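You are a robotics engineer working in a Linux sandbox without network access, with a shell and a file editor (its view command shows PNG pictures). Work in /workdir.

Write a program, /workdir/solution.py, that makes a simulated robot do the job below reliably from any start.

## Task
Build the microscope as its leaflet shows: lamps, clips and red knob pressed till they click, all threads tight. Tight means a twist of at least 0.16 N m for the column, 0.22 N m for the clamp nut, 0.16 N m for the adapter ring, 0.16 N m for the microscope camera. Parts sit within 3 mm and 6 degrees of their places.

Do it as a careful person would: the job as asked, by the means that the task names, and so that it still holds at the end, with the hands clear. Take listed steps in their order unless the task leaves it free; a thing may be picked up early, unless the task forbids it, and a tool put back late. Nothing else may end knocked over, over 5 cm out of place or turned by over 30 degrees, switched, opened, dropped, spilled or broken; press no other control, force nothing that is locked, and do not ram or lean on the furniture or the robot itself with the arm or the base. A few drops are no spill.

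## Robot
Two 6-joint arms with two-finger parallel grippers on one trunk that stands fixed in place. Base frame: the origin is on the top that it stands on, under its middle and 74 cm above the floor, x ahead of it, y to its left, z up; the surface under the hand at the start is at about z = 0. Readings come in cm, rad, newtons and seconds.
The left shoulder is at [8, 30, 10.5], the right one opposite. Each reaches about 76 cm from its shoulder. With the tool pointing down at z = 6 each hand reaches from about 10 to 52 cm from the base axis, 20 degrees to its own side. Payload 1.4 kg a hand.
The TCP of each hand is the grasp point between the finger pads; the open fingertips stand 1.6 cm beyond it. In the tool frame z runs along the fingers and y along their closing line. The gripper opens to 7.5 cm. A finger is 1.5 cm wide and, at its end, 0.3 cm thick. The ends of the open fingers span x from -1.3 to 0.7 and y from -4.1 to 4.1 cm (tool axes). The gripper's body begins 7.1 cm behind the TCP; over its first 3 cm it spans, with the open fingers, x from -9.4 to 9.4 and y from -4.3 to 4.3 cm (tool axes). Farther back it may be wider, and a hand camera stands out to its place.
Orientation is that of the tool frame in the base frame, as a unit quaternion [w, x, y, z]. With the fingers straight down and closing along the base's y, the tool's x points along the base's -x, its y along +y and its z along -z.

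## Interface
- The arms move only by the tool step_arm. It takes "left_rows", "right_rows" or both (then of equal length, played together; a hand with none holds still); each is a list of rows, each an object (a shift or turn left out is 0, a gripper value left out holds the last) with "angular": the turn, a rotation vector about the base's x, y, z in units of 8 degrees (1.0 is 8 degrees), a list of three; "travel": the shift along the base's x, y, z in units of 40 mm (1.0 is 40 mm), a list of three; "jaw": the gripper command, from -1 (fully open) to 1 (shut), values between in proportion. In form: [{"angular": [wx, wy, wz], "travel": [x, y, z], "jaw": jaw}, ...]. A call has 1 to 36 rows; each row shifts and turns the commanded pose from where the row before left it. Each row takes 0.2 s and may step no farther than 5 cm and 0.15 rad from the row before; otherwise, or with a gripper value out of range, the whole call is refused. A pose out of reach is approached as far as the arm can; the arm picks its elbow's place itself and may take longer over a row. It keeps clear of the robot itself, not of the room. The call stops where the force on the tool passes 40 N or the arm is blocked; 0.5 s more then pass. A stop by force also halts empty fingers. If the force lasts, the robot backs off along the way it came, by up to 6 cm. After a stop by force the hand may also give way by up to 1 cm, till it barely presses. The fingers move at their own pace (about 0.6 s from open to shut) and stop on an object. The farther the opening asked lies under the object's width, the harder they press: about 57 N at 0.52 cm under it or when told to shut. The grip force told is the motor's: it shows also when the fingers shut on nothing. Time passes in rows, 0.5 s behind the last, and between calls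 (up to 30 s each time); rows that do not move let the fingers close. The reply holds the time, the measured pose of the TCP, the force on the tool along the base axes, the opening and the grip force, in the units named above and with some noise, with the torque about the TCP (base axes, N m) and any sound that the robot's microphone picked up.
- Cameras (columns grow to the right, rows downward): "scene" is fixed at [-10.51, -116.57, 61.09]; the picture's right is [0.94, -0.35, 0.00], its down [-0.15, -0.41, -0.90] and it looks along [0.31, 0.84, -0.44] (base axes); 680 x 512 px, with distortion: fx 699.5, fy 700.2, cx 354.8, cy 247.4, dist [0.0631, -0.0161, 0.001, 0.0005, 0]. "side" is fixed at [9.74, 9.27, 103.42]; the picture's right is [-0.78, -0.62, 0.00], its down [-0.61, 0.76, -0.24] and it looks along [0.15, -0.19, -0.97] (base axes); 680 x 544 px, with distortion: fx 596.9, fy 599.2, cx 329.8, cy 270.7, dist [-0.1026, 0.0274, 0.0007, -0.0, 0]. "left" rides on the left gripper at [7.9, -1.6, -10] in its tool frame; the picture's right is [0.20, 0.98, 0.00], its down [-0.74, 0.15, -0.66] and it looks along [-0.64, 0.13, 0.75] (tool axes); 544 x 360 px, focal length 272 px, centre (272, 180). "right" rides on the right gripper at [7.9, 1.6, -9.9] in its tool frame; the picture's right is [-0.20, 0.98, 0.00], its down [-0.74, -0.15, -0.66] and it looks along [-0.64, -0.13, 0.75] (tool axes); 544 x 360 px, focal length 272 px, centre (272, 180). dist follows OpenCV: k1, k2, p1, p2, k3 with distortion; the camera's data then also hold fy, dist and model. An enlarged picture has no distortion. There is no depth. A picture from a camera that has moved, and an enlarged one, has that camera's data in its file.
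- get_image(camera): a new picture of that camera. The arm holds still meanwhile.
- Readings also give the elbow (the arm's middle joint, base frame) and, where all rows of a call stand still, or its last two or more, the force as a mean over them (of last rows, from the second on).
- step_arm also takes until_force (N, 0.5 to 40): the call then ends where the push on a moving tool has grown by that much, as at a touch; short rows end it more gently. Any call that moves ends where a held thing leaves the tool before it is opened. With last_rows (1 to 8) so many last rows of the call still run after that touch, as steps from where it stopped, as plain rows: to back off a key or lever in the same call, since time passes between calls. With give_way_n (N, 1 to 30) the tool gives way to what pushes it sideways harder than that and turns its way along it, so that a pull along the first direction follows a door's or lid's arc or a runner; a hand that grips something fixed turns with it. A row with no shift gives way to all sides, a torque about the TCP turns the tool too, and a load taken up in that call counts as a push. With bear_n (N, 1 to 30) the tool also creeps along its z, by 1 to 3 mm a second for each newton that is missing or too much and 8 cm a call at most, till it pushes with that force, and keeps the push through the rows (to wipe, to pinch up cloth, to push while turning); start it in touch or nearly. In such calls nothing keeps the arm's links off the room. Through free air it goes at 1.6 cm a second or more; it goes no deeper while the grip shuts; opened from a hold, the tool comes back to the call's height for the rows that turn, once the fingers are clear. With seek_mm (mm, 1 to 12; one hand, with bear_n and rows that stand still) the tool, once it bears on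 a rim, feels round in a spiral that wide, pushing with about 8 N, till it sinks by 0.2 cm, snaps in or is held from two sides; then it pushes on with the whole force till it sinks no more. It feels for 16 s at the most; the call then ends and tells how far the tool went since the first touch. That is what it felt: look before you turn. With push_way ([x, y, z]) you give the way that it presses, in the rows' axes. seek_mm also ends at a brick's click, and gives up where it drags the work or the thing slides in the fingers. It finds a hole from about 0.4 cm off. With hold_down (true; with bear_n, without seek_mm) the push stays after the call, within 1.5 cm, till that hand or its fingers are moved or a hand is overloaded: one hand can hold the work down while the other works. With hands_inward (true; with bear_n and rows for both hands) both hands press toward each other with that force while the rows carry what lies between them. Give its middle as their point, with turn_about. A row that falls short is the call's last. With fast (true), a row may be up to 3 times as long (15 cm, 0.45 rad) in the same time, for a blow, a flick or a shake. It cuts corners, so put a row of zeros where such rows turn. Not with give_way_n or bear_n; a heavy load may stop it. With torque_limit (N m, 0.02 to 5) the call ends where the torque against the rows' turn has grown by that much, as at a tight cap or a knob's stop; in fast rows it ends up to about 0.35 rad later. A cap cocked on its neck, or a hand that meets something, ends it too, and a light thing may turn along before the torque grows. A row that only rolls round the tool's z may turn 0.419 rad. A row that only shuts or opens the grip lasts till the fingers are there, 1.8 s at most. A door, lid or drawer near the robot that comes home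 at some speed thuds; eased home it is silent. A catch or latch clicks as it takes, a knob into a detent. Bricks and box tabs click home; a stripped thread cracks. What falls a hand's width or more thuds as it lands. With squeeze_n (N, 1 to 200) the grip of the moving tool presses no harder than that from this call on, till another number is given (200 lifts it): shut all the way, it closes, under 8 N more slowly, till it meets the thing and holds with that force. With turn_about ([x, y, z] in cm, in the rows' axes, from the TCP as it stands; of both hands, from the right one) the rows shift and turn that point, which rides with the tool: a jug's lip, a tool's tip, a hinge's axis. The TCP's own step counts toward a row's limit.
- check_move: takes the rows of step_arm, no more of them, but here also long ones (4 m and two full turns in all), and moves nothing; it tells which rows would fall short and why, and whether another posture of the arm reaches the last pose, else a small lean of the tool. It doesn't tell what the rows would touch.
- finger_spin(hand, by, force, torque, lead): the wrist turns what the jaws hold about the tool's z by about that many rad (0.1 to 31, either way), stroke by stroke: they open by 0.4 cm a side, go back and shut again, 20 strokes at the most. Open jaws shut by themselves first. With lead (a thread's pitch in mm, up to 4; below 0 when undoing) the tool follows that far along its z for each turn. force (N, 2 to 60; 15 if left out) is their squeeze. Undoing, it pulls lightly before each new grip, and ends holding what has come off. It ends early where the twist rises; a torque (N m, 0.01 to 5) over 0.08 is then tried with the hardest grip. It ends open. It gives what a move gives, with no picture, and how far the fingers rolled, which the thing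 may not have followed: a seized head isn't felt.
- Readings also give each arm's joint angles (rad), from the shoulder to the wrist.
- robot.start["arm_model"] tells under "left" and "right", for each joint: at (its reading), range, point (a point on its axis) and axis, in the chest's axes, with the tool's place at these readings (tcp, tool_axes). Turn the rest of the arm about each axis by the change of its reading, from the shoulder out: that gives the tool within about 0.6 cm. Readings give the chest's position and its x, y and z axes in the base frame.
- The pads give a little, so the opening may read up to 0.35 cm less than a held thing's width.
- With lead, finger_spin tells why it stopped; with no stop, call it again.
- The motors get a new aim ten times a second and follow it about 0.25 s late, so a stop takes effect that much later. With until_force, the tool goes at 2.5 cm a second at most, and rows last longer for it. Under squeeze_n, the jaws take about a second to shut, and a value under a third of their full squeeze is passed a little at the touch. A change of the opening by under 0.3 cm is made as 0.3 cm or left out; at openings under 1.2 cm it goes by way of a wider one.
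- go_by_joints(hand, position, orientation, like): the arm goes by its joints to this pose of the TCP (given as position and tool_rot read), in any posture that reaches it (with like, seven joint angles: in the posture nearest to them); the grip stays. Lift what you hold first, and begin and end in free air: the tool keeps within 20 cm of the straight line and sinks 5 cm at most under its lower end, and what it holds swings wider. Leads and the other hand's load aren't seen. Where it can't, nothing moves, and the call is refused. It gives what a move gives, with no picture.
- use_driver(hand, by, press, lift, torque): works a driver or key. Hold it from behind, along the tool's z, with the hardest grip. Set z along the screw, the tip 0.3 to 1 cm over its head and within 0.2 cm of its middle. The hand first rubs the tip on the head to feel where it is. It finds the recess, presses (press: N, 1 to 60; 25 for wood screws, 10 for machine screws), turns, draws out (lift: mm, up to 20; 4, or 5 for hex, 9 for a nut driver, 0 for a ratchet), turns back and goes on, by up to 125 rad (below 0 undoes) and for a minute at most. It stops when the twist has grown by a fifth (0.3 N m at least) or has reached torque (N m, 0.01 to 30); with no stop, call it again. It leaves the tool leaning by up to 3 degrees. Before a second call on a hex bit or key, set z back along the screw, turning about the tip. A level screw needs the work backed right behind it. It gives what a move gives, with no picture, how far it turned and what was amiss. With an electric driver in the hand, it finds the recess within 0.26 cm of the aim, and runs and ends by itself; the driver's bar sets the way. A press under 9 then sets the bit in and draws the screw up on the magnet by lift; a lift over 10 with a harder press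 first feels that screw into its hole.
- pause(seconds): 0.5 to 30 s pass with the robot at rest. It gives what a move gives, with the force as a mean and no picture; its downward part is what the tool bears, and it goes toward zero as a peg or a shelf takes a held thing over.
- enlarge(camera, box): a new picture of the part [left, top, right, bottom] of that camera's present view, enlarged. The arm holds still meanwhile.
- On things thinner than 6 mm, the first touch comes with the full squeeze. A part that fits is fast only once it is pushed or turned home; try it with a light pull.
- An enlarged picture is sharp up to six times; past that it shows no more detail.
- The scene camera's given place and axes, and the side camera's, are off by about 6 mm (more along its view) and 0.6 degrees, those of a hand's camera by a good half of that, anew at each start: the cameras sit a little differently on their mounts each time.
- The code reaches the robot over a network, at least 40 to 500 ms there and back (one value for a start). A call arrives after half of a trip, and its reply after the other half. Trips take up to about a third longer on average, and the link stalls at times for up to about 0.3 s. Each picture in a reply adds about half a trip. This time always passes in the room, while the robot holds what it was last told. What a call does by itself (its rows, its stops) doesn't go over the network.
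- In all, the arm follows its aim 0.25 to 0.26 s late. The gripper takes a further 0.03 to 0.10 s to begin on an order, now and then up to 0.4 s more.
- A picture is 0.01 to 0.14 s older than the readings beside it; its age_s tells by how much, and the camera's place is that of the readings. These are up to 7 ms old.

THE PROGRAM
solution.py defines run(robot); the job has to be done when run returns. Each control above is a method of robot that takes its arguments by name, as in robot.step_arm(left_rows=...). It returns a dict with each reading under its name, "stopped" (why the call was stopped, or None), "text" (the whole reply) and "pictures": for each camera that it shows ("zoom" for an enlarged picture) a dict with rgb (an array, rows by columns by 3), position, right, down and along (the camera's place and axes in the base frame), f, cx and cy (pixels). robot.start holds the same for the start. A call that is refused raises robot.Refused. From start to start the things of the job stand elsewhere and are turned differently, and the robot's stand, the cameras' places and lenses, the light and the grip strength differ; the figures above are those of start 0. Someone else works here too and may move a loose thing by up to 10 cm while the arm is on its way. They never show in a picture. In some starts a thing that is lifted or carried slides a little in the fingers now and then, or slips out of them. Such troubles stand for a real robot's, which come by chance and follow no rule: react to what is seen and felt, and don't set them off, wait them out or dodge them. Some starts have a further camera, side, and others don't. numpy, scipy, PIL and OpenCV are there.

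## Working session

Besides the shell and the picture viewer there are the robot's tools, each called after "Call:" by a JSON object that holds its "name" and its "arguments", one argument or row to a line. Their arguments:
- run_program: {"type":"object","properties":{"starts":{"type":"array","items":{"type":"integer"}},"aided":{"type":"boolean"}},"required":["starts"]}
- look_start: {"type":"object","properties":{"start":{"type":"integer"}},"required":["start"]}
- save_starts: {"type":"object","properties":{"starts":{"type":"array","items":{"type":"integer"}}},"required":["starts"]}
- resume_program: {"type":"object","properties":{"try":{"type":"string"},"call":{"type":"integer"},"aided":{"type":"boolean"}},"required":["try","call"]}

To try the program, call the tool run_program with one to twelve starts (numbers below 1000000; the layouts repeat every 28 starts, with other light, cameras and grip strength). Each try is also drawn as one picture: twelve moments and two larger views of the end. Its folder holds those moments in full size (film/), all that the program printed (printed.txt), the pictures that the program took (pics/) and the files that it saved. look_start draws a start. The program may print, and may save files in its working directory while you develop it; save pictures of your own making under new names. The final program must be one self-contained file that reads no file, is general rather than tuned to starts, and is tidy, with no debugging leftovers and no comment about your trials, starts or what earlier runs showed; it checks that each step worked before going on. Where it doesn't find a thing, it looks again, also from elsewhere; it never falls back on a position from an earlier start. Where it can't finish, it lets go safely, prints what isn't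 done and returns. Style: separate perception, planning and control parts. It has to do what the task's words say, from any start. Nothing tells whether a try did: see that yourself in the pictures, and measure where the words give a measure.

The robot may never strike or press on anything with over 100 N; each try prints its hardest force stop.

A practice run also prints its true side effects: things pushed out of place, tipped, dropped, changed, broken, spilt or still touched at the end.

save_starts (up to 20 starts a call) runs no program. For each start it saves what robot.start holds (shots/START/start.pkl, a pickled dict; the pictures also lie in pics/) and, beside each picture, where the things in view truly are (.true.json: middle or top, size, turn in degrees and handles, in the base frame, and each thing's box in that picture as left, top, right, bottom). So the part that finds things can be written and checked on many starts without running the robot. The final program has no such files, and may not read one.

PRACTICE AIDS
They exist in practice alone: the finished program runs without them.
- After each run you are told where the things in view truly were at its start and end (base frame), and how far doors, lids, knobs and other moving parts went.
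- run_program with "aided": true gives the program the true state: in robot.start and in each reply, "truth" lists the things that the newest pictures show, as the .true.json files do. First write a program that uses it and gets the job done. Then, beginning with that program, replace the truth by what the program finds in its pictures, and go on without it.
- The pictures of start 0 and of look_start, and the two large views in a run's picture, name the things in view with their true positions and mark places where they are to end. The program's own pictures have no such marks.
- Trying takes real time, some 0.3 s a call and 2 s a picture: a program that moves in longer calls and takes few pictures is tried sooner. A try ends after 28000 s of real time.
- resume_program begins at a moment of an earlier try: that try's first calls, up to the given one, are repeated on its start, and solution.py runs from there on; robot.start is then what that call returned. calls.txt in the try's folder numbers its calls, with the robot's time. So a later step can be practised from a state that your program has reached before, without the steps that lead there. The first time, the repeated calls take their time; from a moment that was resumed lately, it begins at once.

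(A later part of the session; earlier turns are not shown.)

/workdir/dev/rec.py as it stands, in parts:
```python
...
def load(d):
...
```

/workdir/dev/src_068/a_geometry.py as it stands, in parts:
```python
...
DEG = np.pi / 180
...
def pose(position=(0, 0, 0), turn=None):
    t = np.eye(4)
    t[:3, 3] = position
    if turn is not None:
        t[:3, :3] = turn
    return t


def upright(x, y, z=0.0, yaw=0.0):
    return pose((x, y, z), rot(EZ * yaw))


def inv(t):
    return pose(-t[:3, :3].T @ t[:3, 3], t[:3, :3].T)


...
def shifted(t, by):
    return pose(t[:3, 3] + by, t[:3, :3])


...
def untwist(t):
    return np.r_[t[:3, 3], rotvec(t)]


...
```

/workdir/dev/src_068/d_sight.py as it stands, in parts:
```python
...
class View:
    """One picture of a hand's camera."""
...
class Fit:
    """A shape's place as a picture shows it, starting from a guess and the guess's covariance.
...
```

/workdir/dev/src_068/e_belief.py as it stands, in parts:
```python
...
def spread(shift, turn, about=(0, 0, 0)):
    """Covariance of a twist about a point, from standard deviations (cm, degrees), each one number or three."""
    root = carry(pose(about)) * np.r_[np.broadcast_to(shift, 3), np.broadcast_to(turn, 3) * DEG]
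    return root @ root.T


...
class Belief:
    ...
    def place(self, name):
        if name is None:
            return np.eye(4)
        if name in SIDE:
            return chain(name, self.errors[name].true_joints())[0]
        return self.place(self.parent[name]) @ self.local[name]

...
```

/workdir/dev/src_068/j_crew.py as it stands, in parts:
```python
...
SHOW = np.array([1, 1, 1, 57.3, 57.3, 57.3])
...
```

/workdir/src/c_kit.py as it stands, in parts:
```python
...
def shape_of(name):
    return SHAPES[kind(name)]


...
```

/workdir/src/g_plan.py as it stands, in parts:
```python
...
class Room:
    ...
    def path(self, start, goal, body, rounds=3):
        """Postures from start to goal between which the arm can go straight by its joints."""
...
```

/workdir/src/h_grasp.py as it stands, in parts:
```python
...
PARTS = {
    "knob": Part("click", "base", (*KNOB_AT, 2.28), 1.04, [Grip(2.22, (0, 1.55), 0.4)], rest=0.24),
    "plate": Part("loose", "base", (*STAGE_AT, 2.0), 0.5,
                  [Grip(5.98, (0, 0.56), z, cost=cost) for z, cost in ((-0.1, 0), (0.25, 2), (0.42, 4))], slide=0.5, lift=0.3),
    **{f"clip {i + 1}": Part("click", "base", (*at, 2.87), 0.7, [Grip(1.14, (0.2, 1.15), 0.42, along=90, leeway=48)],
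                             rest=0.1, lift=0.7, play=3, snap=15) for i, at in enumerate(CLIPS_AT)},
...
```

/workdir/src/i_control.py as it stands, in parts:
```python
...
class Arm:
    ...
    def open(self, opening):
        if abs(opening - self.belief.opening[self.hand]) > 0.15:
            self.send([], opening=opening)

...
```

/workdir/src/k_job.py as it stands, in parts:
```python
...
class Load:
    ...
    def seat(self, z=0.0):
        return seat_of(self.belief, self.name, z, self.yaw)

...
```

```bash
cd /workdir; grep -n "^class View" -A40 src/d_sight.py; grep -n "^class Fit" -A125 src/d_sight.py; grep -n '"lamp"' -A6 src/c_kit.py | head -50; grep -n "LAMPS_AT" src/*.py; cat runs/069_start166/pics/32[89]_zoom.json
```

```text
8:class View:
9-    """One picture of a hand's camera."""
10-
11-    def __init__(self, picture, hand, camera, hidden_by=()):
12-        self.rgb, self.hand, self.camera, self.hidden_by = picture["rgb"], hand, camera, list(hidden_by)
13-        self.f, self.centre = float(picture["f"]), np.array([picture["cx"], picture["cy"]]) - 0.5
14-        self.size = np.array(self.rgb.shape[1::-1])
15-        self.tone = cv2.GaussianBlur(np.log(self.rgb.astype(np.float32) + 25), (0, 0), 0.8)
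16-        self.level = cv2.GaussianBlur(self.rgb.astype(np.float32) / 255, (0, 0), 0.7)
17-
18-    def reduced(self, times):
19-        small = cv2.resize(self.rgb, None, fx=1 / times, fy=1 / times, interpolation=cv2.INTER_AREA)
20-        cx, cy = (self.centre + 0.5) / times
21-        return View(dict(rgb=small, f=self.f / times, cx=cx, cy=cy), self.hand, self.camera, self.hidden_by)
22-
23-    def project(self, points):
24-        c = apply(inv(self.camera), points)
25-        return self.centre + self.f * c[..., :2] / np.maximum(c[..., 2:], 1e-3)
26-
27-    def rays(self, pixels):
28-        return unit(np.c_[(pixels - self.centre) / self.f, np.ones(len(pixels))]) @ self.camera[:3, :3].T
29-
30-    def inside(self, pixels, margin=2):
31-        return ((pixels > margin) & (pixels < self.size - 1 - margin)).all(-1)
32-
33-    def sample(self, pixels, image=None):
34-        image = self.tone if image is None else image
35-        flat = pixels.reshape(-1, 2).astype(np.float32)
36-        padded = np.vstack([flat, np.zeros((-len(flat) % 1024 or 1024, 2), np.float32)]).reshape(-1, 1024, 2)
37-        values = cv2.remap(image, padded, None, cv2.INTER_LINEAR, borderMode=cv2.BORDER_REPLICATE)
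38-        return values.reshape(padded.size // 2, -1)[:len(flat)].reshape(*pixels.shape[:-1], values[0, 0].size)
39-
40-    def motion(self, place, points):
41-        """How the pixels of a thing's points move with a twist of the thing: (point, 2, 6)."""
42-        local = inv(self.camera) @ place
43-        c = apply(local, points)
44-        slope = np.zeros((len(c), 2, 3))
45-        slope[:, 0, 0] = slope[:, 1, 1] = 1
46-        slope[:, :, 2] = -c[:, :2] / c[:, 2:]
47-        slope = (slope * self.f / c[:, 2, None, None]) @ local[:3, :3]
48-        return np.concatenate([slope, np.cross(points[:, None], slope)], axis=2)
117:class Fit:
118-    """A shape's place as a picture shows it, starting from a guess and the guess's covariance.
119-
120-    place is the result, information and pull its weight and gradient as twists of the shape, share the part
121-    of its edges that were found, and surprise how far it lies from the guess in standard deviations."""
122-
123-    def __init__(self, view, shape, guess, doubt, around=(), rim_only=False):
124-        self.view, self.place, self.share, self.count, self.surprise = view, guess, 0.0, 0, 0.0
125-        scale = view.pixel_size(apply(guess, shape.middle))
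126-        self.tolerance = max(1.0, 0.04 / scale)
127-        left = self.hunt(shape, doubt, around, rim_only)
128-        outline = Outline(view, shape, self.place, around, 150, rim_only)
129-        if len(outline.points) < 12:
130-            return
131-        weight = np.linalg.inv(doubt + 1e-9 * np.eye(6))
132-        slopes = np.einsum("ni,nij->nj", outline.normals, view.motion(self.place, outline.points))
133-        span = min(2.5 * np.sqrt(np.einsum("ni,ij,nj->n", slopes, left, slopes).max()), 14)
134-        for span in np.geomspace(max(span, 3 * self.tolerance), 2 * self.tolerance, 3 if span < 7 else 5):
135-            outline = Outline(view, shape, self.place, around, 300, rim_only)
136-            if len(outline.points) < 12:
137-                return
138-            offsets = outline.match(view.project(apply(self.place, outline.points)), span)
139-            slopes = np.einsum("ni,nij->nj", outline.normals, view.motion(self.place, outline.points))
140-            found, offsets = np.isfinite(offsets), np.nan_to_num(offsets)
141-            away, x = untwist(inv(guess) @ self.place), np.zeros(6)
142-            for width in (0.6, 0.4, 0.3, 0.3):
143-                w = found / (1 + ((offsets - slopes @ x) / (width * span)) ** 2) ** 2 / (0.45 * span) ** 2
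144-                self.information = slopes.T @ (slopes * w[:, None])
145-                x = np.linalg.solve(self.information + weight, slopes.T @ (w * offsets) - weight @ away)
146-            self.place, misses = self.place @ twist(x), offsets - slopes @ x
147-        self.pull, self.count = slopes.T @ (w * misses), len(misses)
148-        self.share = np.average(found & (np.abs(misses) < self.tolerance), weights=0.2 + 0.8 * outline.firm)
149-        self.surprise = np.sqrt((away + x) @ weight @ (away + x))
150-        self.blur(shape, scale)
151-
152-    def hunt(self, shape, doubt, around, rim_only):
153-        """Try the outline at the places that the doubt allows, from coarse to fine; tells the doubt that is left."""
154-        for _ in range(4):
155-            values, vectors = np.linalg.eigh(doubt)
156-            root = vectors * np.sqrt(np.maximum(values, 0))
157-            outline = Outline(self.view, shape, self.place, around, 100, rim_only)
158-            if len(outline.points) < 12:
159-                break
160-            slopes = np.einsum("ni,nij->nj", outline.normals, self.view.motion(self.place, outline.points)) @ root
161-            _, gains, ways = np.linalg.svd(slopes / np.sqrt(len(slopes)), full_matrices=False)
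162-            if gains[0] < 1.3 * self.tolerance:
163-                break
164-            step = 1.3
165-            while np.prod(1 + 2 * np.floor(3.2 * gains / step)) > 9000:
166-                step *= 1.15
167-            counts = np.floor(3.2 * gains / step)
168-            grid = np.stack(np.meshgrid(*[np.arange(-n, n + 1) * step / gain for n, gain in zip(counts, gains + 1e-9)]), -1)
169-            grid = grid.reshape(-1, 6)[(grid.reshape(-1, 6) ** 2).sum(1) < 13]
170-            twists = grid @ ways @ root.T
171-            turns = Rotation.from_rotvec(twists[:, 3:]).as_matrix()
172-            pixels = self.view.project(apply(self.place, outline.points @ turns.transpose(0, 2, 1) + twists[:, None, :3]))
173-            merit = outline.response(pixels, max(1.0, 0.55 * step)).mean(1) - 0.008 * (grid ** 2).sum(1)
174-            self.place = self.place @ twist(twists[merit.argmax()])
175-            root = root @ ways.T * np.minimum(1, 0.6 * step / (gains + 1e-9))
176-            doubt = root @ root.T
177-        return doubt
178-
179-    def blur(self, shape, scale):
180-        """Allow for errors that all edges share: those of the shape's measures and of the picture's sharpness."""
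181-        sight = shape.middle - apply(inv(self.place), self.view.camera[:3, 3])
182-        slack = np.hypot(0.012, 0.12 * scale)
183-        floor = np.diag(np.repeat([slack, 1.3 * slack / shape.reach], 3) ** 2)
184-        floor[:3, :3] += np.outer(sight, sight) * (1.3 * slack / shape.reach) ** 2
185-        floor[3:, 3:] += np.diag(shape.vague ** 2)
186-        about = carry(pose(shape.middle))
187-        soften = np.linalg.inv(np.eye(6) + self.information @ about @ floor @ about.T)
188-        self.information, self.pull = soften @ self.information, soften @ self.pull
35:    "lamp": Shape(
36-        rod(0.74, (0, 2.4), BLACK, bevel=0.14), rod(0.3, (-1.0, 0), BRASS), rod(0.26, (2.4, 4.61), BLACK),
37-        wire((0, 0, 4.61), (0, -0.3, 5.02), 0.26, BLACK), wire((0, -0.3, 5.02), (0, -1.0, 5.31), 0.26, BLACK),
38-        Lathe([(0, 0), (0.45, 0), (0.74, 0.29), (0.74, 1.98), (0.6, 1.98), (0, 1.98)], BLACK, (0, -1.0, 5.31),
39-              rot(EX * 120 * DEG), paint={4: WHITE})),
40-    "column": Shape(Lathe([(0, 0), (1.41, 0), (1.41, 4.97), (1.0, 4.97), (1.0, 17.98), (0.7, 18.28), (0.38, 18.28),
41-                           (0.38, 19.86), (0.3, 19.98), (0, 19.98)], STEEL)),
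src/c_kit.py:9:CLIPS_AT, LAMPS_AT = ((-2.2, 1.8), (2.2, 1.8)), ((-5.8, 4.2), (5.8, 4.2))
src/c_kit.py:21:        *[tube(0.32, 0.8, (2.0, 3.19), BLACK, at, 0.12) for at in LAMPS_AT],
src/h_grasp.py:132:       for i, at in enumerate(LAMPS_AT)},
{"position": [28.66, 13.22, 14.38], "right": [0.9049, 0.3793, -0.1936], "down": [0.1584, 0.1219, 0.9798], "along": [0.3952, -0.9172, 0.0502], "f": 1210.5, "cx": 294.2, "cy": 542.2, "age_s": 0.028}{"position": [32.88, -10.92, 17.84], "right": [0.2553, 0.9615, 0.102], "down": [0.5947, -0.2394, 0.7675], "along": [0.7624, -0.1353, -0.6329], "f": 729.9, "cx": 335.0, "cy": 472.1, "age_s": 0.022}
```

```bash
cd /workdir && cat > t110.py <<'E'
import sys, json; sys.path.insert(0,'src')
from h_grasp import *
from d_sight import *
from PIL import Image
shape=shape_of('lamp 2'); seat=PARTS['lamp 2'].seat
base=upright(36.4,-7.1,0,-95*DEG)
print('seat',untwist(seat), 'at',(base@seat)[:3,3])
for f,hand in (('328_zoom','left'),('329_zoom','right')):
    j=json.load(open(f'runs/069_start166/pics/{f}.json')); j['rgb']=np.array(Image.open(f'runs/069_start166/pics/{f}.png').convert('RGB'))
    cam=pose(np.array(j['position']),np.array([j['right'],j['down'],j['along']]).T)
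    v=View(j,hand,cam)
    best=None
    for dy in (0,15,30):
      for s in product((-1,0,1),repeat=3):
        g=shifted(base@seat@upright(0,0,0,dy*DEG),np.array(s)*0.8)
        fit=Fit(v,shape,g,spread(0.5,(3,3,5)))
        if fit.count>60 and (best is None or fit.share>best.share): best=fit
    print(f,'best share %.2f'%best.share,best.count,(untwist(inv(base@seat)@best.place)*SHOW).round(1))
    for name,doubt in (('examine',spread((0.1,0.1,0.25),(1.5,1.5,3))),('look over',spread(0.2,(4,4,3)))):
        for off in (0,-6,-10,-15,-20,-30):
            fit=Fit(v,shape,best.place@upright(0,0,0,off*DEG),doubt)
            print('  ',name,off,'share %.2f surprise %.1f'%(fit.share,fit.surprise),(untwist(inv(best.place)@fit.place)*SHOW).round(1))
E
time python t110.py
```

```text
seat [5.8  4.2  3.19 0.   0.   0.  ] at [ 40.07851442 -13.24398337   3.19      ]
Traceback (most recent call last):
  File "/workdir/t110.py", line 18, in <module>
    print(f,'best share %.2f'%best.share,best.count,(untwist(inv(base@seat)@best.place)*SHOW).round(1))
                                                                                        ^^^^
NameError: name 'SHOW' is not defined

real	0m6.919s
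user	0m6.808s
sys	0m0.617s
```

```bash
cd /workdir && sed -i 's/^shape=shape_of/SHOW=np.r_[1,1,1,[1\/DEG]*3]\nshape=shape_of/' t110.py && python t110.py
```

```text
seat [5.8  4.2  3.19 0.   0.   0.  ] at [ 40.07851442 -13.24398337   3.19      ]
328_zoom best share 0.86 300 [ 0.9 -0.7  2.  -0.5 -3.6 13.6]
   examine 0 share 0.82 surprise 0.6 [ 0.1  0.  -0.  -0.1 -0.2  1.1]
   examine -6 share 0.82 surprise 1.9 [-0.  -0.   0.   0.  -0.2 -0.2]
   examine -10 share 0.84 surprise 3.3 [ 0.  -0.   0.   0.  -0.3 -0.3]
   examine -15 share 0.66 surprise 0.9 [  0.1   0.   -0.   -0.1  -0.1 -13. ]
   examine -20 share 0.67 surprise 1.1 [  0.    0.   -0.   -0.1   0.  -16.7]
   examine -30 share 0.61 surprise 0.6 [  0.1   0.   -0.    0.   -0.2 -29.3]
   look over 0 share 0.82 surprise 0.6 [ 0.1  0.  -0.  -0.1 -0.2  1.3]
   look over -6 share 0.82 surprise 1.9 [ 0.  -0.   0.   0.  -0.2 -0.3]
   look over -10 share 0.83 surprise 3.2 [ 0.   0.  -0.   0.  -0.2 -0.5]
   look over -15 share 0.85 surprise 4.4 [ 0.   0.  -0.   0.  -0.1 -1.9]
   look over -20 share 0.69 surprise 2.0 [  0.1   0.   -0.   -0.1  -0.  -14. ]
   look over -30 share 0.60 surprise 0.6 [  0.1   0.   -0.    0.   -0.2 -29.2]
329_zoom best share 0.96 288 [-1.2  0.2  0.   5.   1.  17.1]
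   examine 0 share 0.93 surprise 0.1 [ 0.   0.  -0.   0.  -0.   0.1]
   examine -6 share 0.93 surprise 2.0 [ 0.  0. -0.  0. -0.  0.]
   examine -10 share 0.93 surprise 3.3 [ 0.  0. -0.  0.  0. -0.]
   examine -15 share 0.94 surprise 5.0 [ 0.   0.   0.   0.   0.  -0.1]
   examine -20 share 0.50 surprise 0.7 [ -0.   -0.    0.1  -0.1   0.2 -18.9]
   examine -30 share 0.40 surprise 3.0 [ -0.    0.    0.1   0.3   0.9 -21.3]
   look over 0 share 0.93 surprise 0.2 [ 0.   0.  -0.   0.1  0.1  0.2]
   look over -6 share 0.93 surprise 2.0 [ 0.  0. -0.  0. -0.  0.]
   look over -10 share 0.94 surprise 3.3 [ 0.  0. -0.  0.  0. -0.]
   look over -15 share 0.93 surprise 5.0 [-0.   0.   0.   0.   0.  -0.1]
   look over -20 share 0.60 surprise 0.8 [ -0.   -0.1   0.1  -0.2   0.  -18.9]
   look over -30 share 0.56 surprise 3.5 [ -0.   -0.1   0.1  -0.3   0.4 -19.7]
```

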